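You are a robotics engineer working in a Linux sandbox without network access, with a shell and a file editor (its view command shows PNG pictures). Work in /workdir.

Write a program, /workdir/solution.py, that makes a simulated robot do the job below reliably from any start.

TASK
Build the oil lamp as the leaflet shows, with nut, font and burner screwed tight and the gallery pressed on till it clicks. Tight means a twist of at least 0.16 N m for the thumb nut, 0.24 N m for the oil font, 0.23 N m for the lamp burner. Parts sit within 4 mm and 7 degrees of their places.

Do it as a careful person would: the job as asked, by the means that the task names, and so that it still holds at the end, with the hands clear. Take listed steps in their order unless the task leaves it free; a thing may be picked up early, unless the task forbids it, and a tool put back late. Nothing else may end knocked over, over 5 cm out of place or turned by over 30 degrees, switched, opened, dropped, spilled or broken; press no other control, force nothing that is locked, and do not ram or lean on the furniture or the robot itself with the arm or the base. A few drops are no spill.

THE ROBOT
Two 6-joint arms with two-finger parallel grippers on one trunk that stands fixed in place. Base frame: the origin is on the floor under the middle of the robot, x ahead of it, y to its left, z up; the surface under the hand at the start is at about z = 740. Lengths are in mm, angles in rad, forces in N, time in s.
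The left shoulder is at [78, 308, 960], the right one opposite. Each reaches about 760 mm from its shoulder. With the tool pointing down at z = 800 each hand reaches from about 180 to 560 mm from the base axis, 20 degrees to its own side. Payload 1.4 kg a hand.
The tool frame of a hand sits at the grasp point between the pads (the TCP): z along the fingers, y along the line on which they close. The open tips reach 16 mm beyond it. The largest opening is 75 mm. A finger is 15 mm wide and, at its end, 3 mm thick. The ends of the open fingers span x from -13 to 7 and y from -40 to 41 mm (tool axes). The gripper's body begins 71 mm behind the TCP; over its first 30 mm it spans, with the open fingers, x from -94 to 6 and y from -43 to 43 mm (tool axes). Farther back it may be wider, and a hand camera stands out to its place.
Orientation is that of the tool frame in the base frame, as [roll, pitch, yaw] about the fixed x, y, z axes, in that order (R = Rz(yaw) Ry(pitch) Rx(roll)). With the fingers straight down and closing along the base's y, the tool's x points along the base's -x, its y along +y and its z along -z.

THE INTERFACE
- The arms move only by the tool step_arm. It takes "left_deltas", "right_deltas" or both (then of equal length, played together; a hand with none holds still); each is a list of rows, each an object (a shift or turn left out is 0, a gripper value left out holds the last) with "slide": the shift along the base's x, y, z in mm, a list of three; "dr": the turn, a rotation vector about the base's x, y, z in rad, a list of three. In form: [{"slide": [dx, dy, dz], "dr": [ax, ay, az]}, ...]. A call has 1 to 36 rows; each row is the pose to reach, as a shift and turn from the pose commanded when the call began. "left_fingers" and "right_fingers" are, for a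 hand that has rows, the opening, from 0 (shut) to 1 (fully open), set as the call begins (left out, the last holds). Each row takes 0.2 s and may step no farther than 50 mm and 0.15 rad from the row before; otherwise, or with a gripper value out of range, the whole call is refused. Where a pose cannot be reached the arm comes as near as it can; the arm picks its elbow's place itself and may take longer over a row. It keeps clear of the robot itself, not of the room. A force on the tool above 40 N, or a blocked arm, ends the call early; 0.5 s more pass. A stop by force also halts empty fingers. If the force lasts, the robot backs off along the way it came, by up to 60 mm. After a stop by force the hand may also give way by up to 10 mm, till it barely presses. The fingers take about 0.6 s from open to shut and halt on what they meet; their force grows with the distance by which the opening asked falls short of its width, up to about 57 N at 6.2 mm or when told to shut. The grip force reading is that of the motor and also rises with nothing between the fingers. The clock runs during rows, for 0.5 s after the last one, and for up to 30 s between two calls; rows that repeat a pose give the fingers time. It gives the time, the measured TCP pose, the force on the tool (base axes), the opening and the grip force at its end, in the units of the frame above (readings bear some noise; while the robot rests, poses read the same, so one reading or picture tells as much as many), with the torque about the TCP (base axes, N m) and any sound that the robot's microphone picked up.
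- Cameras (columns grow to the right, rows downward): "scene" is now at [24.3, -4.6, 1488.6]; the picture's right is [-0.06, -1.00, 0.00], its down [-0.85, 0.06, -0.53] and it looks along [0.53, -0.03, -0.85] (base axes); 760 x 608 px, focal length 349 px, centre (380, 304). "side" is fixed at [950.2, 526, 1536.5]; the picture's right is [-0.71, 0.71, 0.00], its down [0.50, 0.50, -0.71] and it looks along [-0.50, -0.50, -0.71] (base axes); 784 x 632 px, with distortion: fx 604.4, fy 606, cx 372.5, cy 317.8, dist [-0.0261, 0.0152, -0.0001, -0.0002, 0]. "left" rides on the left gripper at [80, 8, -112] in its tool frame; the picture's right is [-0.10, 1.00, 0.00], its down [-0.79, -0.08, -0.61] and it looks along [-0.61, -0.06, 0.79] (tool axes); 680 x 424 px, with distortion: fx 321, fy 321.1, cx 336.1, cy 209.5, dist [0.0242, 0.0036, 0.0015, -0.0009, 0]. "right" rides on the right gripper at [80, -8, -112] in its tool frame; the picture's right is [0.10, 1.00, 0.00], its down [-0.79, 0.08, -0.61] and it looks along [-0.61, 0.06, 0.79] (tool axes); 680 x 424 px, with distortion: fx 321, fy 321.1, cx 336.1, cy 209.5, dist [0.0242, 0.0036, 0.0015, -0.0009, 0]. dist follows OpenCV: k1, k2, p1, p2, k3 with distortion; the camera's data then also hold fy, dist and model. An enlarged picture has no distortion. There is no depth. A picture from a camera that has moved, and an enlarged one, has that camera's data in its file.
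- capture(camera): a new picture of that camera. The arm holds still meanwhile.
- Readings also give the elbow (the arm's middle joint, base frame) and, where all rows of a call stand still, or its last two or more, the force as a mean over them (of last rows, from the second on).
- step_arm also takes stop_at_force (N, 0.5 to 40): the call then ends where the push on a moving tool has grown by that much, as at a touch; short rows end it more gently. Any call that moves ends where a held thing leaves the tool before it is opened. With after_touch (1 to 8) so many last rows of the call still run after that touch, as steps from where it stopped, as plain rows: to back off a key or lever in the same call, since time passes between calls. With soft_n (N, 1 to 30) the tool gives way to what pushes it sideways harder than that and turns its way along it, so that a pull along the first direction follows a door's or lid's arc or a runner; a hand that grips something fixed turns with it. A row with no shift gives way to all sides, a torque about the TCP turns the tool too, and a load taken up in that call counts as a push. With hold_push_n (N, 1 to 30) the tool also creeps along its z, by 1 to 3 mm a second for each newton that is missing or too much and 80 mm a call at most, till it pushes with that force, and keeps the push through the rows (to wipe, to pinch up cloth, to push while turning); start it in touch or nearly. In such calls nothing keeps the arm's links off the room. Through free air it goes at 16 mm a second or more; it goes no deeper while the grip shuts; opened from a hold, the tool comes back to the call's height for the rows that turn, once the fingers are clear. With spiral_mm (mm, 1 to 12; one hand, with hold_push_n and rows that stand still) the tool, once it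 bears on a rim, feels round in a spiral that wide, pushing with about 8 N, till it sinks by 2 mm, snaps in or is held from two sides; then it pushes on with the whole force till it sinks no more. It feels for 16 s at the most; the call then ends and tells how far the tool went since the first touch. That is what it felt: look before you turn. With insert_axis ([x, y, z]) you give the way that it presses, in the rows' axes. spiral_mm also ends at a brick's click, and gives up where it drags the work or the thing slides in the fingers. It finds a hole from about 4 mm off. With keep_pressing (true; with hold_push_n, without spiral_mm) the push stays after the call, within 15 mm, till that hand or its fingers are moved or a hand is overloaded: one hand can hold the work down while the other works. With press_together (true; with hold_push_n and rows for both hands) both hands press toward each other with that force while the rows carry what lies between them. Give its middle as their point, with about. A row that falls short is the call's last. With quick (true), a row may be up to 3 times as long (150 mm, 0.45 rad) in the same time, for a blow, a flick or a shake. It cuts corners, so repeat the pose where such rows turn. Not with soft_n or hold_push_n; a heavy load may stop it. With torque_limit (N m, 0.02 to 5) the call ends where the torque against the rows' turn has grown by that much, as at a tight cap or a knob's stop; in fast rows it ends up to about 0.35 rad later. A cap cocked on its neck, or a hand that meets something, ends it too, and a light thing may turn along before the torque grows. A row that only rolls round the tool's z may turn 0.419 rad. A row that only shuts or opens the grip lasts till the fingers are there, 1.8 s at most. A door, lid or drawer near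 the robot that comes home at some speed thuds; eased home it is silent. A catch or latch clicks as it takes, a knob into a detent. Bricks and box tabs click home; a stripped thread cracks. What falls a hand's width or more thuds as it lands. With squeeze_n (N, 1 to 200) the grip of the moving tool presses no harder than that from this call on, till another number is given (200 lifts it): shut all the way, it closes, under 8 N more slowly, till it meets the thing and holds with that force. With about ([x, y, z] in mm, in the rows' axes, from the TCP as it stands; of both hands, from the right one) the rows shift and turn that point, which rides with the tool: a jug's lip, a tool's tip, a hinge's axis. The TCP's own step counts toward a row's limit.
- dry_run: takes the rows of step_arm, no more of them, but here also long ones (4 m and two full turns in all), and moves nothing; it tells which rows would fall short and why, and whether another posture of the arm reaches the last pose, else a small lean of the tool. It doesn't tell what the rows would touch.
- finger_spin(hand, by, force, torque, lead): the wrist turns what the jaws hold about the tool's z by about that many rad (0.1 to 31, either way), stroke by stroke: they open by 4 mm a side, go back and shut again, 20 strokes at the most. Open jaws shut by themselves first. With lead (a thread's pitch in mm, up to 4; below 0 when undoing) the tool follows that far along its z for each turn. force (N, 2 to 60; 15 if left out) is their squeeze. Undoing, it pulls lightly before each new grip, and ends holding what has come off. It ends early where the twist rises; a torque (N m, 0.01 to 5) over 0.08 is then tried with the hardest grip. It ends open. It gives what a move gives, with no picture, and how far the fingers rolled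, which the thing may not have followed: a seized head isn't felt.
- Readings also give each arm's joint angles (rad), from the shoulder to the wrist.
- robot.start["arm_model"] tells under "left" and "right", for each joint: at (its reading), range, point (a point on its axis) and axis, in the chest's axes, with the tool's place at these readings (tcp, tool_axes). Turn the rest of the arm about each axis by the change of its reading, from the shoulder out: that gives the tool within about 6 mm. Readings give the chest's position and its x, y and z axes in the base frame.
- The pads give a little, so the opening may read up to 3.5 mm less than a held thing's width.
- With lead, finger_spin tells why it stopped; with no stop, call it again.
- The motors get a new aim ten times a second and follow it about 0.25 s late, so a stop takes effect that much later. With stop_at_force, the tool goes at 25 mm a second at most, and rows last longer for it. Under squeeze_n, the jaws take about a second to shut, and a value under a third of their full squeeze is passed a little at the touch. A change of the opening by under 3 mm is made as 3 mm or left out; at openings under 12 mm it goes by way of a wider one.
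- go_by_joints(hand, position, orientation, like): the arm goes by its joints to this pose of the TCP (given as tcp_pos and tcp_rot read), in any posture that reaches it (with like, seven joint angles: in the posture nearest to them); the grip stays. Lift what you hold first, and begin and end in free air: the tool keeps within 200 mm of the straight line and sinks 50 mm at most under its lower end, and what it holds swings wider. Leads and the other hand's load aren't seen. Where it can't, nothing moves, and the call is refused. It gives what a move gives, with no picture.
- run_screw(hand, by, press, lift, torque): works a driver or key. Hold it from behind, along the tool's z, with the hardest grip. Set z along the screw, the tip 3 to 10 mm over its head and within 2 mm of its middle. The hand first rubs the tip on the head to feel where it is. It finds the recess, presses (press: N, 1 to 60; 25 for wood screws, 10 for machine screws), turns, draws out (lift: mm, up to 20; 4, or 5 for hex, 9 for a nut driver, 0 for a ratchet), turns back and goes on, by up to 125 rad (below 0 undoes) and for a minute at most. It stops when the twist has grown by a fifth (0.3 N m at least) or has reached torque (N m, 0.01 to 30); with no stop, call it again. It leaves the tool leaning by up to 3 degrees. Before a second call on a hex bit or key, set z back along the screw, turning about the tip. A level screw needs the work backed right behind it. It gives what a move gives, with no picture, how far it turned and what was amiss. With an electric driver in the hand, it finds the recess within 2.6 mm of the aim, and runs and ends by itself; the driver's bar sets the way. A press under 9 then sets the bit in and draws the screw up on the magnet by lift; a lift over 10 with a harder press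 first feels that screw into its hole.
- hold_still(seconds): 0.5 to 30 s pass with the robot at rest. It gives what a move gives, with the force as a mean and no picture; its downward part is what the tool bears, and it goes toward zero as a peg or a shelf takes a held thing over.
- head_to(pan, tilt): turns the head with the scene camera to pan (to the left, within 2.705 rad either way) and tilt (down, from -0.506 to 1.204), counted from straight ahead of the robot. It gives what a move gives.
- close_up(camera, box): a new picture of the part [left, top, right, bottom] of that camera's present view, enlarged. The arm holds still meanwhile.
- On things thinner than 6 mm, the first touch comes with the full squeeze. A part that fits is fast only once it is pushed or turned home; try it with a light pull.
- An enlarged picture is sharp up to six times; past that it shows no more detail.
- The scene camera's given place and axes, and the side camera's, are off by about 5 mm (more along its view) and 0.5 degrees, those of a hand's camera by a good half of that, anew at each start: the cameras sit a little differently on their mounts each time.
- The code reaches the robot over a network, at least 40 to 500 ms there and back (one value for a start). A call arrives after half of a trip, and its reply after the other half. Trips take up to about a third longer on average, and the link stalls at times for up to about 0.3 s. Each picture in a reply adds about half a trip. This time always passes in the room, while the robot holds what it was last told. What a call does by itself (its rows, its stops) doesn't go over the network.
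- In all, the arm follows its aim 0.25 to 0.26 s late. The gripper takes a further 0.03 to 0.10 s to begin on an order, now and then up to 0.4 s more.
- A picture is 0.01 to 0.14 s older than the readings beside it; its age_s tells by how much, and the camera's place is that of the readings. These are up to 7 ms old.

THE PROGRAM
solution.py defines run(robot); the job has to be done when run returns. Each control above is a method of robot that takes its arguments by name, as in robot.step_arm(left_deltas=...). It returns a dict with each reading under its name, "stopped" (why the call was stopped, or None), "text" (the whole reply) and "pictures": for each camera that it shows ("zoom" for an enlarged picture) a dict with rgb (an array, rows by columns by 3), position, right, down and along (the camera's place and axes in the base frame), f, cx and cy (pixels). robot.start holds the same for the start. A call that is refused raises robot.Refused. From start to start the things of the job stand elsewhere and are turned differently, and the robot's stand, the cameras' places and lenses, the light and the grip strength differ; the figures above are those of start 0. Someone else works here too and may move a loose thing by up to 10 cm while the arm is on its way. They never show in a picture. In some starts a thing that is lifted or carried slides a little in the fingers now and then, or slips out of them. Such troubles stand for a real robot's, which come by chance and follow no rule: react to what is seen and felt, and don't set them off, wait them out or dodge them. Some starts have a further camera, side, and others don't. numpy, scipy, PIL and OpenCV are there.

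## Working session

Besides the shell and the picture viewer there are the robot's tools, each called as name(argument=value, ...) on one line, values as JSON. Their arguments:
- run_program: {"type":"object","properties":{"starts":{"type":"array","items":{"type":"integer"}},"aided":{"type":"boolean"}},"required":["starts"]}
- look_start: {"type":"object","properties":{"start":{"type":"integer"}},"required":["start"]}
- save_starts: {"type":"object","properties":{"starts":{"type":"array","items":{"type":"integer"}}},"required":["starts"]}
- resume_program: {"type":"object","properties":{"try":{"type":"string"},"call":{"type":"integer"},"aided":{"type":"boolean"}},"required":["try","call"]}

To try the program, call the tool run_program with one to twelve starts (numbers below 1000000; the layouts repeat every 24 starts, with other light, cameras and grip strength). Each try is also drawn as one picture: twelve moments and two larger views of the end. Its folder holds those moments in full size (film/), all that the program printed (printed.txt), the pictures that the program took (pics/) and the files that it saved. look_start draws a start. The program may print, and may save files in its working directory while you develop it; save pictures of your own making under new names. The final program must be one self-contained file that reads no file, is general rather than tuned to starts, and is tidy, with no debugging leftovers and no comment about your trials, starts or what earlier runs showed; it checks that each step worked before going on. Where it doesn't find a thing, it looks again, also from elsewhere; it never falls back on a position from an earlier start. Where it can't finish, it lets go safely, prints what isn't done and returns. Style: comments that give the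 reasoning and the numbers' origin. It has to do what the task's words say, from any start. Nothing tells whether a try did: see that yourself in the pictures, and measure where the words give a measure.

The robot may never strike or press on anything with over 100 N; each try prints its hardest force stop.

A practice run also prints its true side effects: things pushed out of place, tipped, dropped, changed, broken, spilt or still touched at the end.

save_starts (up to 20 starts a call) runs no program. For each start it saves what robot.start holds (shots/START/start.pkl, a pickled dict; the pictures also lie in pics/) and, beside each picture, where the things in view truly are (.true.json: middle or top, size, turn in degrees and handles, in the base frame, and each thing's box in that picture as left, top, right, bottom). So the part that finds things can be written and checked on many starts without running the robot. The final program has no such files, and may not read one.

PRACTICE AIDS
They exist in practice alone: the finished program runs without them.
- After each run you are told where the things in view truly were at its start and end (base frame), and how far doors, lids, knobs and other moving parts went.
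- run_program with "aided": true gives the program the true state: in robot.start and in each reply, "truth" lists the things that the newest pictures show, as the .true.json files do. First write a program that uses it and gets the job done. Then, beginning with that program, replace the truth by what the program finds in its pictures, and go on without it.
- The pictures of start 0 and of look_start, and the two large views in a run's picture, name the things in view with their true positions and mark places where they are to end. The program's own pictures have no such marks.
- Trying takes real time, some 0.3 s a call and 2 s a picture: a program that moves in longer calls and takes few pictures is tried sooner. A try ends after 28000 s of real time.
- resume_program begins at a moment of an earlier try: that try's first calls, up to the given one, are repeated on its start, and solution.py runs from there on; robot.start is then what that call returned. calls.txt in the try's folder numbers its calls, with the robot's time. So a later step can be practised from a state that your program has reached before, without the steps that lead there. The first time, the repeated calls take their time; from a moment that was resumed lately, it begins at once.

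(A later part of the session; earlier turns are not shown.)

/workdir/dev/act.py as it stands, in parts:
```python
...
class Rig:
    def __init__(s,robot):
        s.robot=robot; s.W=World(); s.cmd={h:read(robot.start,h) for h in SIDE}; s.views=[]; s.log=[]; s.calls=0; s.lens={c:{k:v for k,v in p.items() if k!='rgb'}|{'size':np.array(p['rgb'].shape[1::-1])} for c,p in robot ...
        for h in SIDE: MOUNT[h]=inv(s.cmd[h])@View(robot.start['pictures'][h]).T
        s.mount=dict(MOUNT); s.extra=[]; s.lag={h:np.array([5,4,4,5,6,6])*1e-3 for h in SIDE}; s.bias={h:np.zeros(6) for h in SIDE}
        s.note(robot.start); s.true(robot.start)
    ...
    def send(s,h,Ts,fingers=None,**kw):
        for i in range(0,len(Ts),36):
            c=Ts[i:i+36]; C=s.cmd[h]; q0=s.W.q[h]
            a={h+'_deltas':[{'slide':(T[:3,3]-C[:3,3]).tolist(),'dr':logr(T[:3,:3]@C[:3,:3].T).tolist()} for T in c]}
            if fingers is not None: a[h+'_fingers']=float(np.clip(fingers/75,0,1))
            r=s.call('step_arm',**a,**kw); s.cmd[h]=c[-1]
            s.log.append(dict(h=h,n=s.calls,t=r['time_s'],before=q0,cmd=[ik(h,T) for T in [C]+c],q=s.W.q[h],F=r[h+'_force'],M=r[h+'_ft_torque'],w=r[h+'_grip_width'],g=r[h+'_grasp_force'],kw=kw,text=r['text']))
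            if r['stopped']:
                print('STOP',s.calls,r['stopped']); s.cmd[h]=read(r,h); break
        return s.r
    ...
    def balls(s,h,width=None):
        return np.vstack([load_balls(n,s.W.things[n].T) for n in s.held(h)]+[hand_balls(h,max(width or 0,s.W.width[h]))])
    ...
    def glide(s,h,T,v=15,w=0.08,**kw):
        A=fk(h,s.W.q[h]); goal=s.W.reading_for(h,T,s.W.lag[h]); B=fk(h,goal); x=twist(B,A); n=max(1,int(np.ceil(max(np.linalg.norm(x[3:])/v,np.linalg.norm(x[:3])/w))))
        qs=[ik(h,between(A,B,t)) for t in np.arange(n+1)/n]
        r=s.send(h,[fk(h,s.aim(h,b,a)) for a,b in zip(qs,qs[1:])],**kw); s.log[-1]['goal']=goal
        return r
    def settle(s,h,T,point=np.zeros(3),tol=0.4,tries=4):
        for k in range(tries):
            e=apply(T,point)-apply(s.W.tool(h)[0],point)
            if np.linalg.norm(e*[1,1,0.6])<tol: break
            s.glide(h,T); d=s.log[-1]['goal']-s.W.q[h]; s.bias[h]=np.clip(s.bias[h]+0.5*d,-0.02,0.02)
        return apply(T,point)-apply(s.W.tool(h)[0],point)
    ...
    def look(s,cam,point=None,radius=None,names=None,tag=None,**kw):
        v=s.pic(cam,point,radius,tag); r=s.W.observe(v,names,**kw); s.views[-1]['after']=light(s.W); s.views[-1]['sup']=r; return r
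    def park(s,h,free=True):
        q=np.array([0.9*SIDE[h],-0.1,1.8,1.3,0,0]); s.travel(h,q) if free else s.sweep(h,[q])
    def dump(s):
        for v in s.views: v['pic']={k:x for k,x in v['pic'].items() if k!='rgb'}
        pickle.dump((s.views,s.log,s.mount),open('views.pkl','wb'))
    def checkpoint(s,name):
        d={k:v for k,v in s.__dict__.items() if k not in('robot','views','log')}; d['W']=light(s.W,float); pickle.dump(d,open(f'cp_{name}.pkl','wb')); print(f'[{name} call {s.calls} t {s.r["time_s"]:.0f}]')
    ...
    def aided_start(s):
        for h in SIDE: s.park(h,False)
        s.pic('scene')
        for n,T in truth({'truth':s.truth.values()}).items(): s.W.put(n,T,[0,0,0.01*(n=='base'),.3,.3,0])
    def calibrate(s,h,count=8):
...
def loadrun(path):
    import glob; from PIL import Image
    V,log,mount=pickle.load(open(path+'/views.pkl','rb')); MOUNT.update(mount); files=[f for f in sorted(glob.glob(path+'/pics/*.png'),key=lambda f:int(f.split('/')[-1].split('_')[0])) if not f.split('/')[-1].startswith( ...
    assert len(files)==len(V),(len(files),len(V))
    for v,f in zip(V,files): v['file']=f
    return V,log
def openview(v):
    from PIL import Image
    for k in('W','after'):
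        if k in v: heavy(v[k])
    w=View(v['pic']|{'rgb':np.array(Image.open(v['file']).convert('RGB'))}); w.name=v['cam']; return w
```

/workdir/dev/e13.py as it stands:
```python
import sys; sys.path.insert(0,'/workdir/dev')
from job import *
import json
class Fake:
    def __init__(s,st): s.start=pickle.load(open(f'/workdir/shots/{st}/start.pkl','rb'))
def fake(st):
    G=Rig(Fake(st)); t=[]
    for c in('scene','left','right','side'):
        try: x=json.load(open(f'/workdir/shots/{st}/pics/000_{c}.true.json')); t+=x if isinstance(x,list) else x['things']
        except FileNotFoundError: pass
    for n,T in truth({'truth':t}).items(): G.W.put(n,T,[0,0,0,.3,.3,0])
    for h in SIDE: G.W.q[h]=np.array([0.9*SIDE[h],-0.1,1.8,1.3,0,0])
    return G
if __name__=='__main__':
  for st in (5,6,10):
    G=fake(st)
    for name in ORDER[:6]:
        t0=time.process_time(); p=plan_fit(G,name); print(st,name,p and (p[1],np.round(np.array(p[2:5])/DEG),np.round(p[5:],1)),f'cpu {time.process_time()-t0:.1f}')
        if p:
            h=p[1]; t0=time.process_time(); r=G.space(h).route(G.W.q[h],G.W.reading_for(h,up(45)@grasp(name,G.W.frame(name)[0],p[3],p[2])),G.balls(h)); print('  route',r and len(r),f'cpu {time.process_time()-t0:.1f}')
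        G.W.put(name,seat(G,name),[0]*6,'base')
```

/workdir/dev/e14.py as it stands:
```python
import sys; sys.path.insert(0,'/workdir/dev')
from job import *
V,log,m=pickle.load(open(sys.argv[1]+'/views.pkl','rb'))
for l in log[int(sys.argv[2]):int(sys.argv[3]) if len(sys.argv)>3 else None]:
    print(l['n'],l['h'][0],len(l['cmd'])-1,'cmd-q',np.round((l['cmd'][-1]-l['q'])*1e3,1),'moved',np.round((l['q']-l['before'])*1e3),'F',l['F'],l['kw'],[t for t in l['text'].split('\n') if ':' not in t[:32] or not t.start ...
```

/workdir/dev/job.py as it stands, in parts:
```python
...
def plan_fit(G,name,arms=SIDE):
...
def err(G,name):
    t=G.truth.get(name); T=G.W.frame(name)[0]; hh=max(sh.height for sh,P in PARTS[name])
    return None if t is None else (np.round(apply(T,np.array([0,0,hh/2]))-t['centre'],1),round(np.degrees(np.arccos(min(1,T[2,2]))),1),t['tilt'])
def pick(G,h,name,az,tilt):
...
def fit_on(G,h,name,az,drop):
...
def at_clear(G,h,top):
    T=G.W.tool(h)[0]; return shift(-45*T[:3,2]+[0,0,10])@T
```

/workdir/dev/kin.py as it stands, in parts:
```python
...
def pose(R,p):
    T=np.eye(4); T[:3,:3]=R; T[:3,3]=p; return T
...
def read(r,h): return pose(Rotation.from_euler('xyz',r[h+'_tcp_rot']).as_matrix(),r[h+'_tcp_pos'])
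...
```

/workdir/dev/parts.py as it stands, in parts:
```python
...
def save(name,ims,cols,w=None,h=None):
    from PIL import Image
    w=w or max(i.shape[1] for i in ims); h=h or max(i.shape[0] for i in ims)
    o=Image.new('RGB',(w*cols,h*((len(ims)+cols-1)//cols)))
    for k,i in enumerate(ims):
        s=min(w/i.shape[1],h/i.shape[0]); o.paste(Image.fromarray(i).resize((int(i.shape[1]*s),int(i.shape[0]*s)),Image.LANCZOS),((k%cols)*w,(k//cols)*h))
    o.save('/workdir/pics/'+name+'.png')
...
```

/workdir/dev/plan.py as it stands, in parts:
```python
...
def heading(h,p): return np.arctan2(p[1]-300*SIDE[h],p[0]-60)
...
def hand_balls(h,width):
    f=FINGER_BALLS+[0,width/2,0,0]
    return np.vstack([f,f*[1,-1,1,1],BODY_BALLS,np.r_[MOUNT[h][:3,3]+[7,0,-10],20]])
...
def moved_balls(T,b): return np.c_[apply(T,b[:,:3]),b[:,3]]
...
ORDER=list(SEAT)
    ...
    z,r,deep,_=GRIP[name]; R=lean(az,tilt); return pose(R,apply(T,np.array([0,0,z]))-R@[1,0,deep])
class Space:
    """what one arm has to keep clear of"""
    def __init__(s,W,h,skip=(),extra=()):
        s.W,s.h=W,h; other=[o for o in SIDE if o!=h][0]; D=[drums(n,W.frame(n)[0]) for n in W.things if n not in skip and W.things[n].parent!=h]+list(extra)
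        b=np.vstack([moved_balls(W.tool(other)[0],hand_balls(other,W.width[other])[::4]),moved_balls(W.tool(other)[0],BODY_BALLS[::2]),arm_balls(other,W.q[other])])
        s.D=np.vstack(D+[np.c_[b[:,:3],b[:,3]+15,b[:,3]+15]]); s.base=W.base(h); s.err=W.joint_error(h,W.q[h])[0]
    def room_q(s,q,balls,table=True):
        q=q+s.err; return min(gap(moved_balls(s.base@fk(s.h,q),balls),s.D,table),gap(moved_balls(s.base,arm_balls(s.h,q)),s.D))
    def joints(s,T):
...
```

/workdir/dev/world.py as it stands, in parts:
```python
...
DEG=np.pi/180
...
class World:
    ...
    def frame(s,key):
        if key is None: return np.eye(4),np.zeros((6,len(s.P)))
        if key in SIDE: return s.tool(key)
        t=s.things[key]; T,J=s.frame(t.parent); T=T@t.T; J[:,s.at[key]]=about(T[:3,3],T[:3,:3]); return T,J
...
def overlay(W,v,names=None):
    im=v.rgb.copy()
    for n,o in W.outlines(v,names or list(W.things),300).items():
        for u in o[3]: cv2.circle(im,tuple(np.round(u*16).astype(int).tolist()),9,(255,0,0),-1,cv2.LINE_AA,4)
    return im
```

View /workdir/pics/a.png

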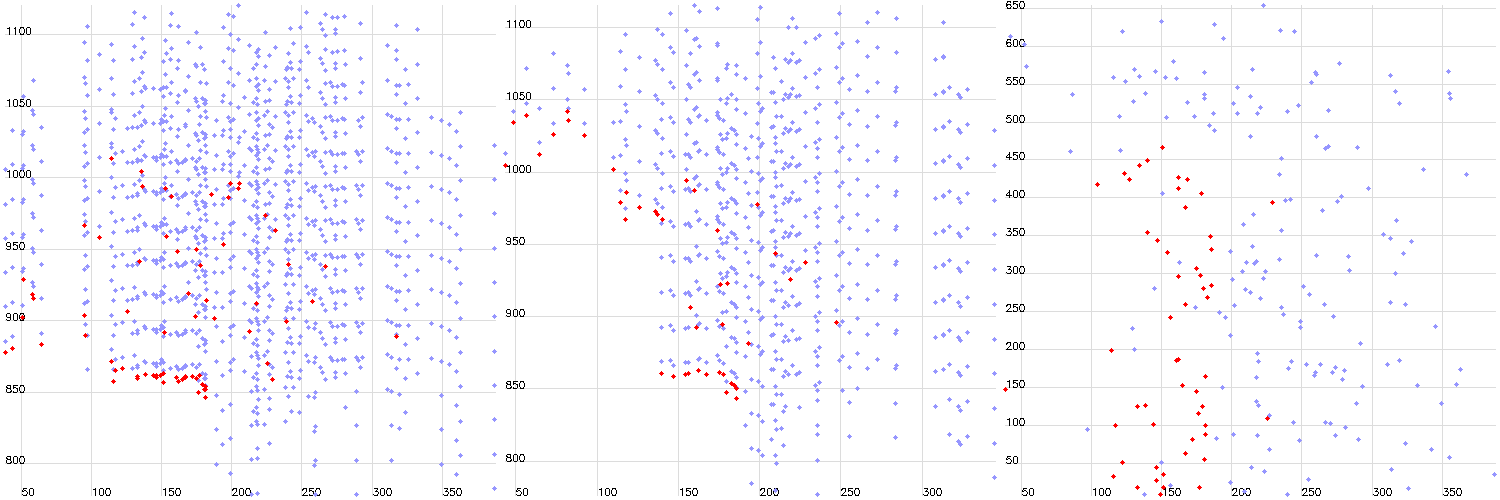

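```bash
cd /workdir; export OPENBLAS_NUM_THREADS=1; cat > dev/e16.py <<'E'
import sys; sys.path.insert(0,'/workdir/dev')
from job import *
import re
out=pickle.load(open('runs/008_start5/out.pkl','rb')); MOUNT.update(pickle.load(open('runs/008_start5/views.pkl','rb'))[2])
D=[]
for h,Ts,t in out:
    m=re.search(r'row (\d+): ([^;]*);',t); first=int(m[1])-1 if m else len(Ts)
    if m and 'body' not in m[2]: continue
    for k,T in enumerate(Ts[:first+1]):
        if k>=first-1: D.append((k==first,moved_balls(T,hand_balls(h,75)),h,T,first))
y=np.array([d[0] for d in D]); B=np.array([d[1] for d in D])
e=np.stack([B[...,0]-150,np.abs(B[...,1])-430,B[...,2]-830],-1); d1=(np.linalg.norm(np.maximum(e,0),axis=-1)+np.minimum(e.max(-1),0)-B[...,3])
e=np.stack([np.hypot(B[...,0]-60,np.abs(B[...,1])-300)-55,B[...,2]-1010],-1); d2=(np.linalg.norm(np.maximum(e,0),axis=-1)+np.minimum(e.max(-1),0)-B[...,3])
d=np.minimum(d1,d2); np.set_printoptions(precision=0); print(np.sort(d.min(1)[y])); print(np.sort(d.min(1)[~y])[:130])
for i in np.argsort(-d.min(1)*y)[:14]: print(D[i][2],D[i][3][:3,3],D[i][3][:3,2]*100,round(d1[i].min()),round(d2[i].min()),hand_balls('left',75)[d[i].argmin()],ik(D[i][2],D[i][3])/DEG,D[i][4])
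E
python dev/e16.py
```

```text
[-23. -17. -16. -12.  -9.  -9.   0.   1.   1.   4.   6.   8.   9.  12.  12.  12.  13.  13.  13.  13.  13.  13.  13.  13.  13.  14.  14.  14.  14.  14.  14.  15.  15.
  16.  16.  16.  16.  16.  16.  16.  17.  17.  17.  17.  17.  17.  17.  17.  17.  17.  17.  18.  18.  18.  18.  18.  18.  18.  18.  19.  19.  19.  19.  19.  19.  19.
  19.  19.  19.  19.  19.  20.  20.  20.  20.  21.  21.  21.  21.  22.  22.  22.  22.  22.  22.  22.  22.  23.  23.  23.  23.  23.  23.  24.  24.  24.  24.  24.  25.
  25.  25.  25.  25.  25.  25.  25.  25.  25.  25.  25.  26.  26.  26.  26.  26.  26.  26.  26.  26.  27.  27.  27.  27.  28.  28.]
[-16. -15. -15.  -9.  -9.  -4.   0.   1.   5.   6.   6.   8.   9.   9.   9.  12.  12.  13.  13.  14.  15.  15.  15.  15.  16.  16.  17.  17.  18.  18.  18.  19.  19.
  19.  19.  19.  19.  20.  20.  20.  20.  20.  20.  20.  20.  21.  21.  21.  21.  21.  21.  22.  22.  22.  22.  22.  22.  22.  23.  23.  23.  23.  23.  23.  23.  24.
  24.  24.  24.  24.  24.  24.  24.  24.  24.  24.  24.  24.  25.  25.  25.  25.  25.  25.  25.  25.  26.  26.  26.  26.  26.  26.  26.  26.  26.  27.  27.  27.  27.
  27.  27.  27.  27.  27.  27.  27.  27.  27.  28.  28.  28.  28.  28.  28.  28.  29.  29.  29.  30.  30.  30.  30.  30.  30.  31.  31.  31.  31.  32.  32.]
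right [ 203. -253.  872.] [  0.  38. -93.] 28 31 [ 5. 39. 14.  2.] [ 10. -27. 149.  54. -22. -79.] 16
right [201.  46. 872.] [ -1. -19. -98.] 28 123 [-4. 39. 14.  2.] [ 71.  46.  67.  77.   3. -15.] 5
right [256. -55. 792.] [ -9.  13. -99.] 27 199 [-71.  48. -47.  10.] [ 54.  23. 121.  32.  -8. -69.] 26
left [199. 430. 872.] [  3. -19. -98.] 27 80 [-4. 39. 14.  2.] [ 58.   3. 130.  55.   7. -40.] 15
right [ 197. -204.  872.] [ 12.  52. -84.] 27 45 [ 5. 39. 14.  2.] [ 20. -36. 155.  41. -27. -52.] 16
left [192. -92. 872.] [ 22. -33. -92.] 27 116 [  5. -39.  14.   2.] [-72.  23. 102.  32.  -6. -15.] 16
left [242. 190. 824.] [ 55.   0. -83.] 26 35 [  87.    9. -121.   20.] [-41. -18. 161.  11. -21. -36.] 22
right [ 231. -148.  824.] [   2.   -4. -100.] 26 120 [-33.  44. -26.   7.] [ 53.   8. 135.  38.   2. -59.] 22
left [170.  46. 872.] [ -4. -66. -75.] 26 94 [  5. -39.  14.   2.] [-57. -15. 150.  10.  24.  29.] 16
right [ 193. -254.  872.] [   0.    6. -100.] 26 30 [ 5. 39. 14.  2.] [ 31. -23. 147.  54.  -3. -58.] 16
left [177. 117. 872.] [   1.    5. -100.] 26 99 [ -4. -39.  14.   2.] [-65.   3. 127.  52.  -1.  34.] 16
left [172.  65. 872.] [  -1.    5. -100.] 26 107 [ -4. -39.  14.   2.] [-66.  15. 114.  54.  -0.   6.] 16
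left [182.  18. 872.] [-31. -51. -80.] 26 182 [  5. -39.  14.   2.] [-56.   3. 130.  30.  33.  61.] 16
right [ 172. -163.  872.] [  -2.   -6. -100.] 26 39 [-4. 39. 14.  2.] [ 56.  -3. 134.  53.   1. -18.] 16
```

```bash
cd /workdir; export OPENBLAS_NUM_THREADS=1
python - <<'E'
s=open('dev/plan.py').read()
s=s.replace('''class Space:''','''def meets_trunk(balls):
    x,y,z,r=balls.T; y=np.abs(y); r=r+29; r[-1]-=4
    shelf=np.linalg.norm(np.maximum([x-150,y-430,z-830],0),axis=0); pedestal=np.hypot(np.maximum(np.hypot(x-60,y-300)-55,0),np.maximum(z-1010,0))
    return (np.minimum(np.minimum(shelf,pedestal),np.hypot(x,y)-40)<r).any()
class Space:''')
s=s.replace('''        q=q+s.err; return min(''','''        if meets_trunk(moved_balls(fk(s.h,q),balls)): return -99
        q=q+s.err; return min(''')
open('dev/plan.py','w').write(s)
s=open('dev/act.py').read()
s=s.replace('''            if r['stopped']:
                print('STOP',s.calls,r['stopped']);''','''            if r['stopped'] or 'out of reach' in r['text']:
                print('STOP',s.calls,r['stopped'] or [l for l in r['text'].split('\\n') if 'out of reach' in l]);''')
s=s.replace("np.array([5,4,4,5,6,6])*1e-3","np.full(6,3e-3)")
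s=s.replace("def settle(s,h,T,point=np.zeros(3),tol=0.4,tries=4):","def settle(s,h,T,point=np.zeros(3),tol=0.6,tries=6):")
s=s.replace("s.bias[h]=np.clip(s.bias[h]+0.5*d,-0.02,0.02)","s.bias[h]=np.clip(s.bias[h]+(0.5 if np.linalg.norm(e)<4 else 0.2)*d,-0.02,0.02)")
open('dev/act.py','w').write(s)
E
cat > solution.py <<'E'
import os; os.environ['OPENBLAS_NUM_THREADS']='1'
import sys; sys.path.insert(0,'/workdir/dev')
from job import *
def run(robot):
    G=Rig(robot); W=G.W; st=int(os.getcwd().split('start')[-1]); G.aided_start()
    try:
        G.look('scene',tag='scene')
        for h in SIDE: G.calibrate(h,7); G.park(h)
        G.checkpoint('cal')
        for name in ORDER[:6]:
            t0=time.process_time(); p=plan_fit(G,name); print(name,p and (p[1],np.round(np.array(p[2:5])/DEG),np.round(p[5:],1)),f'cpu {time.process_time()-t0:.1f}')
            if not p: break
            _,h,tilt,a,b,drop=p[:6]
            pick(G,h,name,a,tilt); fit_on(G,h,name,b,drop); G.park(h); G.checkpoint(name)
    finally: G.dump()
E
sed -i 's/for st in (5,6,10)/for st in (3,5,6,10)/' dev/e13.py; python dev/e13.py | grep -v route
```

```text
3 dome ('left', array([ 24.,  -8., -28.]), array([60. ,  8. ,  5.3])) cpu 1.0
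3 black ('left', array([ 20., -10., -28.]), array([42. ,  8. ,  4.4])) cpu 0.3
3 stem ('left', array([ 48.,  40., -28.]), array([0. , 8.1, 6.1])) cpu 0.4
3 ring ('left', array([ 12.,  19., -28.]), array([0. , 6.9, 9.5])) cpu 0.2
3 bead ('left', array([ 28.,   1., -28.]), array([ 0. ,  8. , 13.4])) cpu 0.1
3 cup ('left', array([ 28., -17., -28.]), array([ 0. ,  8. , 15.3])) cpu 0.1
5 dome ('left', array([ 24.,  52., -17.]), array([60. ,  8. ,  5.3])) cpu 0.8
5 black ('left', array([ 20., -52., -17.]), array([42. ,  8. ,  4.4])) cpu 0.8
5 stem ('right', array([48., 70., 56.]), array([0. , 8.1, 6.1])) cpu 0.5
5 ring ('left', array([ 28.,  16., -17.]), array([0. , 8. , 9.2])) cpu 0.1
5 bead ('left', array([ 28., -43., -17.]), array([ 0. ,  8. , 13.4])) cpu 0.1
5 cup ('left', array([ 28., -75., -17.]), array([ 0. ,  8. , 15.3])) cpu 0.1
6 dome ('left', array([ 24.,  44., -21.]), array([60. ,  8. ,  5.3])) cpu 0.8
6 black ('left', array([ 20., -58., -21.]), array([42. ,  8. ,  4.4])) cpu 0.7
6 stem ('left', array([ 24.,  21., -21.]), array([24. ,  8.1,  4.6])) cpu 0.4
6 ring ('left', array([ 28.,  -6., -21.]), array([0. , 8. , 9.2])) cpu 0.1
6 bead ('left', array([ 28., -51., -21.]), array([ 0. ,  8. , 13.4])) cpu 0.1
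6 cup ('left', array([ 28., -38., -21.]), array([ 0. ,  8. , 15.3])) cpu 0.1
10 dome ('left', array([ 24.,  -3., -30.]), array([60. ,  8. ,  5.3])) cpu 0.9
10 black ('right', array([36., 29., 54.]), array([30. ,  8. ,  4.1])) cpu 0.4
10 stem ('right', array([48., 73., 54.]), array([0. , 8.1, 6.1])) cpu 0.4
10 ring ('left', array([ 28.,  25., -30.]), array([0. , 8. , 9.2])) cpu 0.1
10 bead ('left', array([ 28., -70., -30.]), array([ 0. ,  8. , 13.4])) cpu 0.1
10 cup ('right', array([28., 40., 54.]), array([ 0. ,  8. , 15.3])) cpu 0.1
```

View /workdir/shots/7/pics/000_scene.png

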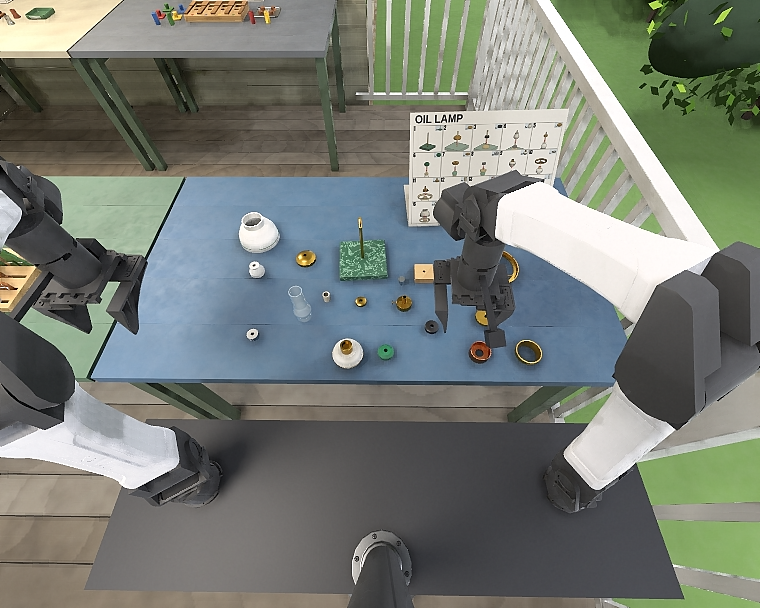

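```bash
cd /workdir; export OPENBLAS_NUM_THREADS=1; python - <<'E'
import sys; sys.path.insert(0,'/workdir/dev')
from e13 import *
G=fake(7)
for n in G.W.things: print(n,G.W.frame(n)[0][:2,3],end='; ')
E
```

```text
base [628.  58.]; dome [635. 221.]; black [ 416. -121.]; stem [584. 348.]; ring [490.  59.]; bead [345.  -6.]; cup [ 444. -257.]; holder [ 596. -303.]; wick [501. 149.]; spreader [548. -48.]; chimney [450. 202.]; shade [716. 370.]; crown [ 347. -342.]; nut [391. 321.]; font [335.  82.]; burner [484. -48.]; 
```

```bash
cd /workdir; cat > solution.py <<'E'
import os; os.environ['OPENBLAS_NUM_THREADS']='1'
import sys; sys.path.insert(0,'/workdir/dev')
from job import *
def run(robot):
    G=Rig(robot); W=G.W; st=int(os.getcwd().split('start')[-1]); G.aided_start()
    try:
        G.look('scene',tag='scene')
        for h in SIDE: G.calibrate(h,7); G.park(h)
        G.checkpoint('cal')
        if st==7:
            h='left'; T=W.frame('base')[0]; az=heading(h,T[:3,3]); pick(G,h,'base',az,1.05); print(G.r['left_force'],(G.log[-1]['goal']-W.q[h])*1e3,err(G,'base'))
            goal=pose(T[:3,:3],[700,110,740]); at=lambda z:up(z)@goal@inv(W.things['base'].T)
            G.glide(h,at(25)); G.look(h,tag='carry'); print(G.settle(h,at(15),tol=2),G.r['left_force'],err(G,'base'))
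            for z in (5,0,-4,-8,-12): G.glide(h,at(z),v=4); print(z,W.frame('base')[0][:3,3],G.r['left_force'])
            G.send(h,[G.cmd[h]]*3,fingers=30); W.put('base',goal,[0,0,.05,3,3,0]); G.glide(h,at_clear(G,h,0)); G.look(h,tag='set'); print(err(G,'base')); G.park(h)
            return
        for name in ORDER[:6]:
            t0=time.process_time(); p=plan_fit(G,name); print(name,p and (p[1],np.round(np.array(p[2:5])/DEG),np.round(p[5:],1)),f'cpu {time.process_time()-t0:.1f}')
            if not p: break
            _,h,tilt,a,b,drop=p[:6]
            pick(G,h,name,a,tilt); fit_on(G,h,name,b,drop); G.park(h); G.checkpoint(name)
    finally: G.dump()
E
```

```text
(no output)
```

run_program(starts=[5,6,7], aided=true)

```text
start 5: the program ran to its end; ended at 278 s after 194 calls; force stops 0; side effects: none; picture: runs/009_start5/film.png
truly, at the start (base frame, mm): lamp base middle [394.0, 198.0, 824.0], turned 125.0 degrees; foot dome middle [289.0, 373.0, 750.0], turned -148.0 degrees; black ring middle [277.0, 23.0, 747.0], turned -145.0 degrees; lamp stem middle [251.0, 228.0, 759.0], turned -100.0 degrees; brass ring middle [388.0, 394.0, 746.0], turned 110.0 degrees; glass bead middle [353.0, 22.0, 752.0], turned -118.0 degrees; brass cup middle [243.0, -72.0, 747.0], turned -126.0 degrees; shade holder middle [547.0, -111.0, 753.0], turned 175.0 degrees; round wick middle [336.0, 577.0, 752.0], turned 78.0 degrees; flame spreader middle [449.0, -140.0, 754.0], turned -104.0 degrees; glass chimney middle [267.0, 479.0, 796.0], turned 179.0 degrees; lamp shade middle [652.0, 465.0, 778.0], turned -114.0 degrees; shade crown middle [421.0, -62.0, 749.0], turned -96.0 degrees; thumb nut middle [356.0, 508.0, 746.0], turned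 -43.0 degrees; oil font middle [587.0, 188.0, 776.0], turned -54.0 degrees; lamp burner middle [334.0, -48.0, 760.0], turned -179.0 degrees
truly, at the end (base frame, mm): lamp base middle [394.0, 198.0, 824.0], turned 125.0 degrees; foot dome middle [394.0, 198.0, 770.0], turned 131.0 degrees; black ring middle [394.0, 198.0, 787.0], turned -112.0 degrees; lamp stem middle [395.0, 198.0, 813.0], turned -123.0 degrees; brass ring middle [393.0, 198.0, 838.0], turned 83.0 degrees; glass bead middle [394.0, 197.0, 856.0], turned -90.0 degrees; brass cup middle [394.0, 198.0, 875.0], turned -80.0 degrees; shade holder middle [547.0, -111.0, 753.0], turned 175.0 degrees; round wick middle [336.0, 577.0, 752.0], turned 78.0 degrees; flame spreader middle [449.0, -140.0, 754.0], turned -104.0 degrees; glass chimney middle [267.0, 479.0, 796.0], turned 179.0 degrees; lamp shade middle [652.0, 465.0, 778.0], turned -114.0 degrees; shade crown middle [421.0, -62.0, 749.0], turned -96.0 degrees; thumb nut middle [356.0, 508.0, 746.0], turned -43.0 degrees; oil font middle [587.0, 188.0, 776.0], turned -54.0 degrees; lamp burner middle [334.0, -48.0, 760.0], turned -179.0 degrees
 16.4 moved [ 0.5  -0.05 -0.27] [-1.18  0.44  0.98]
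 aligned [0.42 0.19 0.21] {'shade': np.float64(0.74), 'stem': np.float64(0.91), 'bead': np.float64(0.78), 'font': np.float64(0.84), 'crown': np.float64(0.93), 'holder': np.float64(0.78), 'base': np.float64(0.54), 'ring': np.float64(0.86)} sig [0.5  0.35 0.31]
  162 [ -0.9   0.3 161.7] [-0.1 -0.1] [0.3, -0.4, 1.8]
  152 [ -0.8   0.4 151. ] [ 0.  -0.2] [2.3, 0.2, 1.9]
  seen [ -0.5   0.3 150.3] [1.4 1.6]
  low [-1.3 -0.1 92.9] [ 0.5 -0. ] [0.8, -0.7, 0.4]
  seen [ 0.8  1.3 94.2] [2.5 0.9]
   []
  done [-0.5  0.5 92.4] [2.1 1.5] 0.93 (array([ 1.3, -0.1, -0.9]), np.float64(2.2), 0) (array([ 0.6,  0.5, -1.3]), np.float64(0.6), 0)
[ring call 143 t 215]
bead ('left', array([ 28., -44., -17.]), array([ 0. ,  8. , 12.3])) cpu 0.1
pick bead left tilt 28 sup 0.79 0.74 0.72 e [ 0.58 -0.11  0.32] w 36.2 36.2 F 16.9 moved [ 0.64 -1.8  -0.33] [-1.45  0.46  0.19]
 aligned [0.24 0.09 0.68] {'crown': np.float64(0.91), 'ring': np.float64(0.92), 'stem': np.float64(0.95), 'font': np.float64(0.92), 'holder': np.float64(0.82), 'base': np.float64(0.64), 'shade': np.float64(0.88), 'bead': np.float64(0.73)} sig [0.42 0.29 0.28]
  162 [  0.8  -0.  161.3] [-0. -0.] [3.4, -1.3, 2.3]
  152 [ -0.2   0.1 151.8] [-0.1 -0.1] [1.1, 0.0, 1.0]
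  seen [  0.3   0.1 151.1] [-1.   0.1]
  low [ -1.   -0.1 105.5] [-0.2  0.3] [0.2, -1.0, 2.4]
  seen [  0.3   1.3 105.9] [-0.1  0.1]
   []
  done [ -0.6   0.6 105. ] [1.1 1.1] 0.69 (array([ 0.3,  0.7, -0.3]), np.float64(1.0), 0) (array([ 0.4,  0.4, -1.3]), np.float64(0.7), 0)
[bead call 167 t 244]
cup ('left', array([ 28., -64., -17.]), array([ 0. ,  8. , 13.9])) cpu 0.1
pick cup left tilt 28 sup 0.79 0.74 0.76 e [ 0.23 -0.37  0.06] w 49.1 49.1 F 16.0 moved [-0.25 -0.82  0.13] [-0.63  0.73 -0.47]
 aligned [ 0.23 -0.11 -0.14] {'shade': np.float64(0.75), 'bead': np.float64(0.76), 'stem': np.float64(0.94), 'ring': np.float64(0.86), 'font': np.float64(0.92), 'crown': np.float64(0.93), 'spreader': np.float64(0.65), 'holder': np.float64(0.78), 'cup': np.float64(0.75), 'base': np.float64(0.74)} sig [0.41 0.24 0.26]
  162 [ -0.5   0.6 161. ] [-0.4 -0.2] [-0.3, 0.4, 0.5]
  152 [  0.4   1.  151.2] [-0.4 -0.2] [1.4, -0.3, 1.1]
  seen [  0.5   0.7 150.2] [0.3 0.2]
  low [ -0.3  -0.3 129.5] [0.2 0.2] [0.0, 0.1, 0.6]
  seen [  0.    0.3 129.7] [1.2 0.8]
   []
  done [ -0.4   0.4 128.9] [1.5 0.4] 0.91 (array([ 0.7,  0. , -0.5]), np.float64(1.5), 0) (array([ 0.7,  0.3, -1.5]), np.float64(0.3), 0)
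[cup call 194 t 278]

start 6: the program ran to its end; ended at 276 s after 215 calls; force stops 0; side effects: none; picture: runs/009_start6/film.png
truly, at the start (base frame, mm): lamp base middle [480.0, 140.0, 824.0], turned -90.0 degrees; foot dome middle [304.0, 341.0, 750.0], turned 59.0 degrees; black ring middle [339.0, -140.0, 747.0], turned 19.0 degrees; lamp stem middle [443.0, 444.0, 759.0], turned -33.0 degrees; brass ring middle [380.0, 265.0, 746.0], turned 159.0 degrees; glass bead middle [320.0, -22.0, 752.0], turned 5.0 degrees; brass cup middle [344.0, 78.0, 747.0], turned -165.0 degrees; shade holder middle [567.0, -172.0, 753.0], turned 147.0 degrees; round wick middle [640.0, 275.0, 752.0], turned -177.0 degrees; flame spreader middle [583.0, 335.0, 754.0], turned 75.0 degrees; glass chimney middle [309.0, 194.0, 796.0], turned 85.0 degrees; lamp shade middle [575.0, 491.0, 778.0], turned -128.0 degrees; shade crown middle [370.0, -227.0, 749.0], turned -3.0 degrees; thumb nut middle [320.0, 430.0, 746.0], turned -133.0 degrees; oil font middle [483.0, 338.0, 776.0], turned -84.0 degrees; lamp burner middle [619.0, 170.0, 760.0], turned 174.0 degrees
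truly, at the end (base frame, mm): lamp base middle [480.0, 140.0, 824.0], turned -90.0 degrees; foot dome middle [479.0, 140.0, 770.0], turned -6.0 degrees; black ring middle [480.0, 140.0, 787.0], turned 53.0 degrees; lamp stem middle [480.0, 140.0, 813.0], turned -70.0 degrees; brass ring middle [639.0, 150.0, 746.0], turned -84.0 degrees; glass bead middle [480.0, 140.0, 844.0], turned 40.0 degrees; brass cup middle [480.0, 140.0, 863.0], turned -148.0 degrees; shade holder middle [567.0, -172.0, 753.0], turned 147.0 degrees; round wick middle [640.0, 275.0, 752.0], turned -177.0 degrees; flame spreader middle [583.0, 335.0, 754.0], turned 75.0 degrees; glass chimney middle [309.0, 194.0, 796.0], turned 85.0 degrees; lamp shade middle [575.0, 491.0, 778.0], turned -128.0 degrees; shade crown middle [370.0, -227.0, 749.0], turned -3.0 degrees; thumb nut middle [320.0, 430.0, 746.0], turned -133.0 degrees; oil font middle [483.0, 338.0, 776.0], turned -84.0 degrees; lamp burner middle [650.0, 191.0, 760.0], turned 146.0 degrees
.2, -0.3, -0.1]), np.float64(0.1), 0) (array([ 0.2, -0.7, -1.1]), np.float64(0.5), 0)
[stem call 129 t 183]
ring ('left', array([ 28.,  -6., -21.]), array([0. , 8. , 8.8])) cpu 0.2
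pick ring left tilt 28 sup 0.87 0.96 0.92 e [-0.08  0.73 -0.36] w 27.6 27.6 F 10.0 moved [ 0.48 -0.96 -0.26] [-0.27 -1.68  0.4 ]
 aligned [ 0.25 -0.42 -0.06] {'stem': np.float64(0.93), 'wick': np.float64(0.96), 'burner': np.float64(0.75), 'holder': np.float64(0.83), 'base': np.float64(0.85), 'ring': np.float64(0.84)} sig [0.5  0.36 0.37]
  162 [  1.7   5.  168. ] [-0.4 -1.2] [3.4, -0.8, 4.0]
  152 [  3.5  11.3 161.1] [-1.  -2.9] [1.5, -0.5, 1.6]
  seen [  3.1  12.2 162.1] [-0.5 -3.1]
  low [  3.9  16.7 102.6] [-0.9 -3.9] [0.9, -0.7, 2.8]
  seen [  5.4  19.2 102.2] [-1.4 -1.2]
   []
  done [ 0.  0. 92.] [-0.  0.] 0 (array([-159.2,  -10.3,   91.7]), np.float64(0.6), 0) (array([-0.3, -0.2, -0.3]), np.float64(0.6), 0)
[ring call 156 t 213]
bead ('left', array([ 28., -51., -21.]), array([ 0. ,  8. , 13.3])) cpu 0.1
pick bead left tilt 28 sup 0.74 0.76 0.77 e [-0.28  0.5  -0.07] w 37.6 37.6 F 11.4 moved [ 0.1  -0.55 -0.06] [ 0.34 -1.52 -0.38]
 aligned [ 0.2  -0.34  0.51] {'stem': np.float64(0.86), 'wick': np.float64(1.0), 'holder': np.float64(0.81), 'base': np.float64(0.9), 'bead': np.float64(0.72)} sig [0.49 0.34 0.33]
  162 [ -0.1  -0.2 163.8] [0.2 0.4] [0.3, -0.6, 0.6]
  152 [  0.   -1.1 151.9] [0.  0.2] [0.8, -1.5, 0.3]
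  seen [ -0.4  -0.5 151.2] [-0.  -0.4]
  low [ -0.7   0.4 106.8] [-0.  -0.4] [1.9, -0.4, 1.8]
  seen [ -0.1   0.4 107. ] [-0.6 -1.2]
   []
  done [  0.   0. 104.] [-0.  0.] 0 (array([ 0.4, -0.5, 11.5]), np.float64(0.6), 0) (array([ 0.1, -0.4, -0.5]), np.float64(0.6), 0)
[bead call 183 t 243]
cup ('left', array([ 28., -38., -21.]), array([ 0. ,  8. , 15.2])) cpu 0.1
pick cup left tilt 28 sup 0.92 0.71 0.74 e [-0.15  0.35 -0.05] w 49.6 49.6 F 10.8 moved [ 0.08 -0.36 -0.04] [ 0.44 -1.41 -1.11]
 aligned [ 1.17 -0.02  1.56] {'stem': np.float64(0.6), 'wick': np.float64(1.0), 'holder': np.float64(0.8), 'base': np.float64(0.9), 'cup': np.float64(0.72)} sig [0.48 0.41 0.38]
  162 [ -0.2  -1.  163.9] [0.  0.2] [0.3, 0.5, -0.4]
  152 [ -0.3  -1.1 153.7] [0.  0.2] [-0.8, -0.1, 0.5]
  seen [  0.1   0.2 153.3] [-0.1 -0.1]
  low [  0.5   1.  137.7] [-0.4 -0.6] [2.2, -1.8, 5.5]
  seen [  0.3   0.7 138.7] [-0.6 -0.9]
   []
  done [ -0.3  -0.4 125.2] [-1.3 -2.3] 0.35 (array([-0.2, -0. ,  8.9]), np.float64(2.0), 0) (array([-0.1, -0.3, -0.4]), np.float64(0.7), 0)
[cup call 215 t 276]

start 7: the program ran to its end; ended at 136 s after 62 calls; force stops 0; side effects: none; picture: runs/009_start7/film.png
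truly, at the start (base frame, mm): lamp base middle [628.0, 58.0, 824.0], turned -86.0 degrees; foot dome middle [635.0, 221.0, 750.0], turned 174.0 degrees; black ring middle [416.0, -121.0, 747.0], turned -45.0 degrees; lamp stem middle [584.0, 348.0, 759.0], turned 24.0 degrees; brass ring middle [490.0, 59.0, 746.0], turned -69.0 degrees; glass bead middle [345.0, -6.0, 752.0], turned 110.0 degrees; brass cup middle [444.0, -257.0, 747.0], turned 71.0 degrees; shade holder middle [596.0, -303.0, 753.0], turned 107.0 degrees; round wick middle [501.0, 149.0, 752.0], turned 10.0 degrees; flame spreader middle [548.0, -48.0, 754.0], turned -74.0 degrees; glass chimney middle [450.0, 202.0, 796.0], turned -89.0 degrees; lamp shade middle [716.0, 370.0, 778.0], turned -4.0 degrees; shade crown middle [347.0, -342.0, 749.0], turned 1.0 degrees; thumb nut middle [391.0, 321.0, 746.0], turned 153.0 degrees; oil font middle [335.0, 82.0, 776.0], turned 92.0 degrees; lamp burner middle [484.0, -48.0, 760.0], turned 87.0 degrees
truly, at the end (base frame, mm): lamp base middle [667.0, 95.0, 824.0], turned -95.0 degrees; foot dome middle [635.0, 221.0, 750.0], turned 174.0 degrees; black ring middle [416.0, -121.0, 747.0], turned -45.0 degrees; lamp stem middle [584.0, 348.0, 759.0], turned 24.0 degrees; brass ring middle [490.0, 59.0, 746.0], turned -69.0 degrees; glass bead middle [345.0, -6.0, 752.0], turned 110.0 degrees; brass cup middle [444.0, -257.0, 747.0], turned 71.0 degrees; shade holder middle [596.0, -303.0, 753.0], turned 107.0 degrees; round wick middle [501.0, 149.0, 752.0], turned 10.0 degrees; flame spreader middle [548.0, -48.0, 754.0], turned -74.0 degrees; glass chimney middle [450.0, 202.0, 796.0], turned -89.0 degrees; lamp shade middle [716.0, 370.0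, 778.0], turned -4.0 degrees; shade crown middle [347.0, -342.0, 749.0], turned 1.0 degrees; thumb nut middle [391.0, 321.0, 746.0], turned 153.0 degrees; oil font middle [335.0, 82.0, 776.0], turned 92.0 degrees; lamp burner middle [484.0, -48.0, 760.0], turned 87.0 degrees
[cal call 34 t 86]
pick base left tilt 60 sup 0.87 0.76 0.92 e [0.09 0.19 0.31] w 7.6 7.6 F 56.9 moved [-0.23  0.53  0.4 ] [-1.68  0.06  0.16]
[1.0, -0.8, -6.7] [  2.77 -41.38 -16.34  -9.8    2.73  -0.17] (array([-0.4,  1.2,  3.5]), np.float64(4.4), 0)
[14.77 22.09  4.69] [4.5, -4.7, 0.2] (array([9.5, 1.1, 1.4]), np.float64(3.6), 10)
5 [687.08  88.41 749.05] [-0.2, -3.8, 3.1]
0 [688.19  88.07 748.64] [-9.8, -1.6, 4.8]
-4 [689.78  87.09 748.54] [-7.6, -1.4, 5.3]
-8 [694.14  87.08 748.64] [-10.0, 0.0, 5.8]
-12 [699.64  87.24 748.94] [-4.3, -1.8, 4.4]
(array([32., 15., -0.]), np.float64(0.0), 0)
```

```bash
cd /workdir; export OPENBLAS_NUM_THREADS=1; cat > dev/sv.py <<'E'
import sys; sys.path.insert(0,'/workdir/dev')
from job import *
import re
V,log=loadrun(sys.argv[1]); ims=[]
for v in V:
    if re.fullmatch(sys.argv[2],str(v['tag'])) or str(v['n']) in sys.argv[2].split(','):
        w=openview(v); im=overlay(v.get('after',v['W']),w) if len(sys.argv)<5 else w.rgb.copy(); cv2.putText(im,f"{v['n']} {v['tag']}",(4,16),0,0.6,(255,255,0),2); ims.append(im)
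save('a',ims,int(sys.argv[3]) if len(sys.argv)>3 else 2,680,424)
E
python dev/sv.py runs/009_start6 '(held|over|align|in) ring|(align|done) stem'; grep -v "^  " runs/009_start6/printed.txt | cut -c1-200 | head -12; python dev/e14.py runs/009_start6 0 | awk '$1>=132 && $1<=150' | cut -c1-130
```

```text
[cal call 34 t 80]
dome ('left', array([ 24.,  44., -21.]), array([60. ,  8. ,  5.3])) cpu 0.8
pick dome left tilt 24 sup 0.79 0.83 0.88 e [0.83 0.58 0.29] w 55.6 55.6 F 20.4 moved [-0.36  0.77  0.16] [-0.52 -1.92 -0.06]
 aligned [0.6  0.1  2.95] {'base': np.float64(0.89), 'wick': np.float64(1.0), 'burner': np.float64(0.67), 'holder': np.float64(0.8), 'dome': np.float64(0.84)} sig [0.42 0.43 0.36]
[dome call 66 t 113]
black ('left', array([ 20., -58., -21.]), array([42. ,  8. ,  4.3])) cpu 0.7
pick black left tilt 20 sup 0.89 0.71 0.90 e [ 0.11 -0.14 -0.56] w 32.4 32.0 F 13.2 moved [ 0.11 -0.63 -0.04] [ 0.93 -1.83 -0.39]
 aligned [0.52 0.18 0.19] {'dome': np.float64(0.89), 'wick': np.float64(0.98), 'base': np.float64(0.91), 'burner': np.float64(0.71), 'holder': np.float64(0.83), 'black': np.float64(0.86)} sig [0.59 0.
[black call 97 t 149]
stem ('left', array([ 24.,  21., -21.]), array([24. ,  8.1,  4.3])) cpu 0.4
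pick stem left tilt 24 sup 0.97 0.88 0.87 e [1.44 0.19 0.5 ] w 39.6 39.6 F 15.7 moved [-0.07  0.26  0.03] [-0.39 -1.65  0.37]
 aligned [ 0.43 -0.35 -0.18] {'dome': np.float64(0.78), 'wick': np.float64(1.0), 'base': np.float64(0.93), 'black': np.float64(0.9), 'holder': np.float64(0.81), 'burner': np.float64(0.7), 'stem': np.f
132 l 3 cmd-q [-5.  -1.7 -0.3  2.1 -5.2 -1.3] moved [  -6.  134.   35. -175.    0.   -1.] F [2.8, 0.5, -0.7] {} ["left joints allo
134 l 1 cmd-q [-2.6 -3.2  5.1 -2.5 -5.4 -0.1] moved [ -3.  40.   1. -41.  -1.  -3.] F [-0.1, 0.7, 1.7] {} ["left joints allow a tu
135 l 1 cmd-q [ 1.1 -8.7  2.2  5.   0.9  3.9] moved [-2. -1.  3. -0. -6.  2.] F [1.7, -0.3, -0.4] {} ["left joints allow a turn ab
136 l 1 cmd-q [ 6.  -6.6 -1.6 -1.1  1.8  2.6] moved [-0. -3. -3. 10.  6. -2.] F [2.5, 1.1, -3.7] {} ["left joints allow a turn abo
137 l 3 cmd-q [ 2.5 -4.4  2.7 -1.7  1.6  2.1] moved [ 4. -2. -4.  1.  0.  1.] F [0.4, -1.1, -0.1] {'squeeze_n': 15} ["left joints 
138 l 3 cmd-q [ 0.9 -6.8 -5.9 -0.5  1.1  1. ] moved [   1. -131.  -27.  162.   -1.    1.] F [0.2, -0.4, -2.9] {} ["left joints all
140 l 9 cmd-q [ -8.3   5.8  -7.5 -15.3  -7.   -1.5] moved [-245.  188. -952.  799.    3.    8.] F [-3.2, 0.2, -1.2] {} ["left join
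142 l 1 cmd-q [ -5.2   5.9   5.3 -16.5  -8.6   1.1] moved [ -2.   1.  32. -49.  -1.   0.] F [2.2, 0.3, 1.0] {} ["left joints allow
144 l 1 cmd-q [ -2.2   2.    1.9 -12.8  -2.   -1. ] moved [ -3.   1.  16. -16.  -0.  -1.] F [1.0, -0.2, 0.8] {} ["left joints allo
145 l 1 cmd-q [ -3.6   2.4  -4.6 -13.9  -2.1   2.6] moved [ 0.  0.  0. -0.  1. -2.] F [-1.3, 1.0, -0.6] {} ["left joints allow a t
146 l 1 cmd-q [ -3.4   3.9  -4.3 -14.7  -3.3  -0.2] moved [-1.  0. -1. -3. -2.  7.] F [-1.8, 0.3, -0.9] {} ["left joints allow a t
147 l 1 cmd-q [ -3.3  -0.1   1.6 -19.8  -0.6  -6.9] moved [-1.  5. -7.  3.  1. -2.] F [-1.7, 1.1, -0.9] {} ["left joints allow a t
148 l 3 cmd-q [-0.7  4.5 16.2 -9.3 -0.2 -2.2] moved [ -0.  -2.  16. -40.  -2.  -7.] F [3.4, -0.8, 4.0] {} ["left joints allow a tu
149 l 6 cmd-q [-1.4 11.4  8.8 24.4  2.3  1.8] moved [  1.   0.  38. -71.  -2.   0.] F [1.5, -0.5, 1.6] {} ["left joints allow a tu
```

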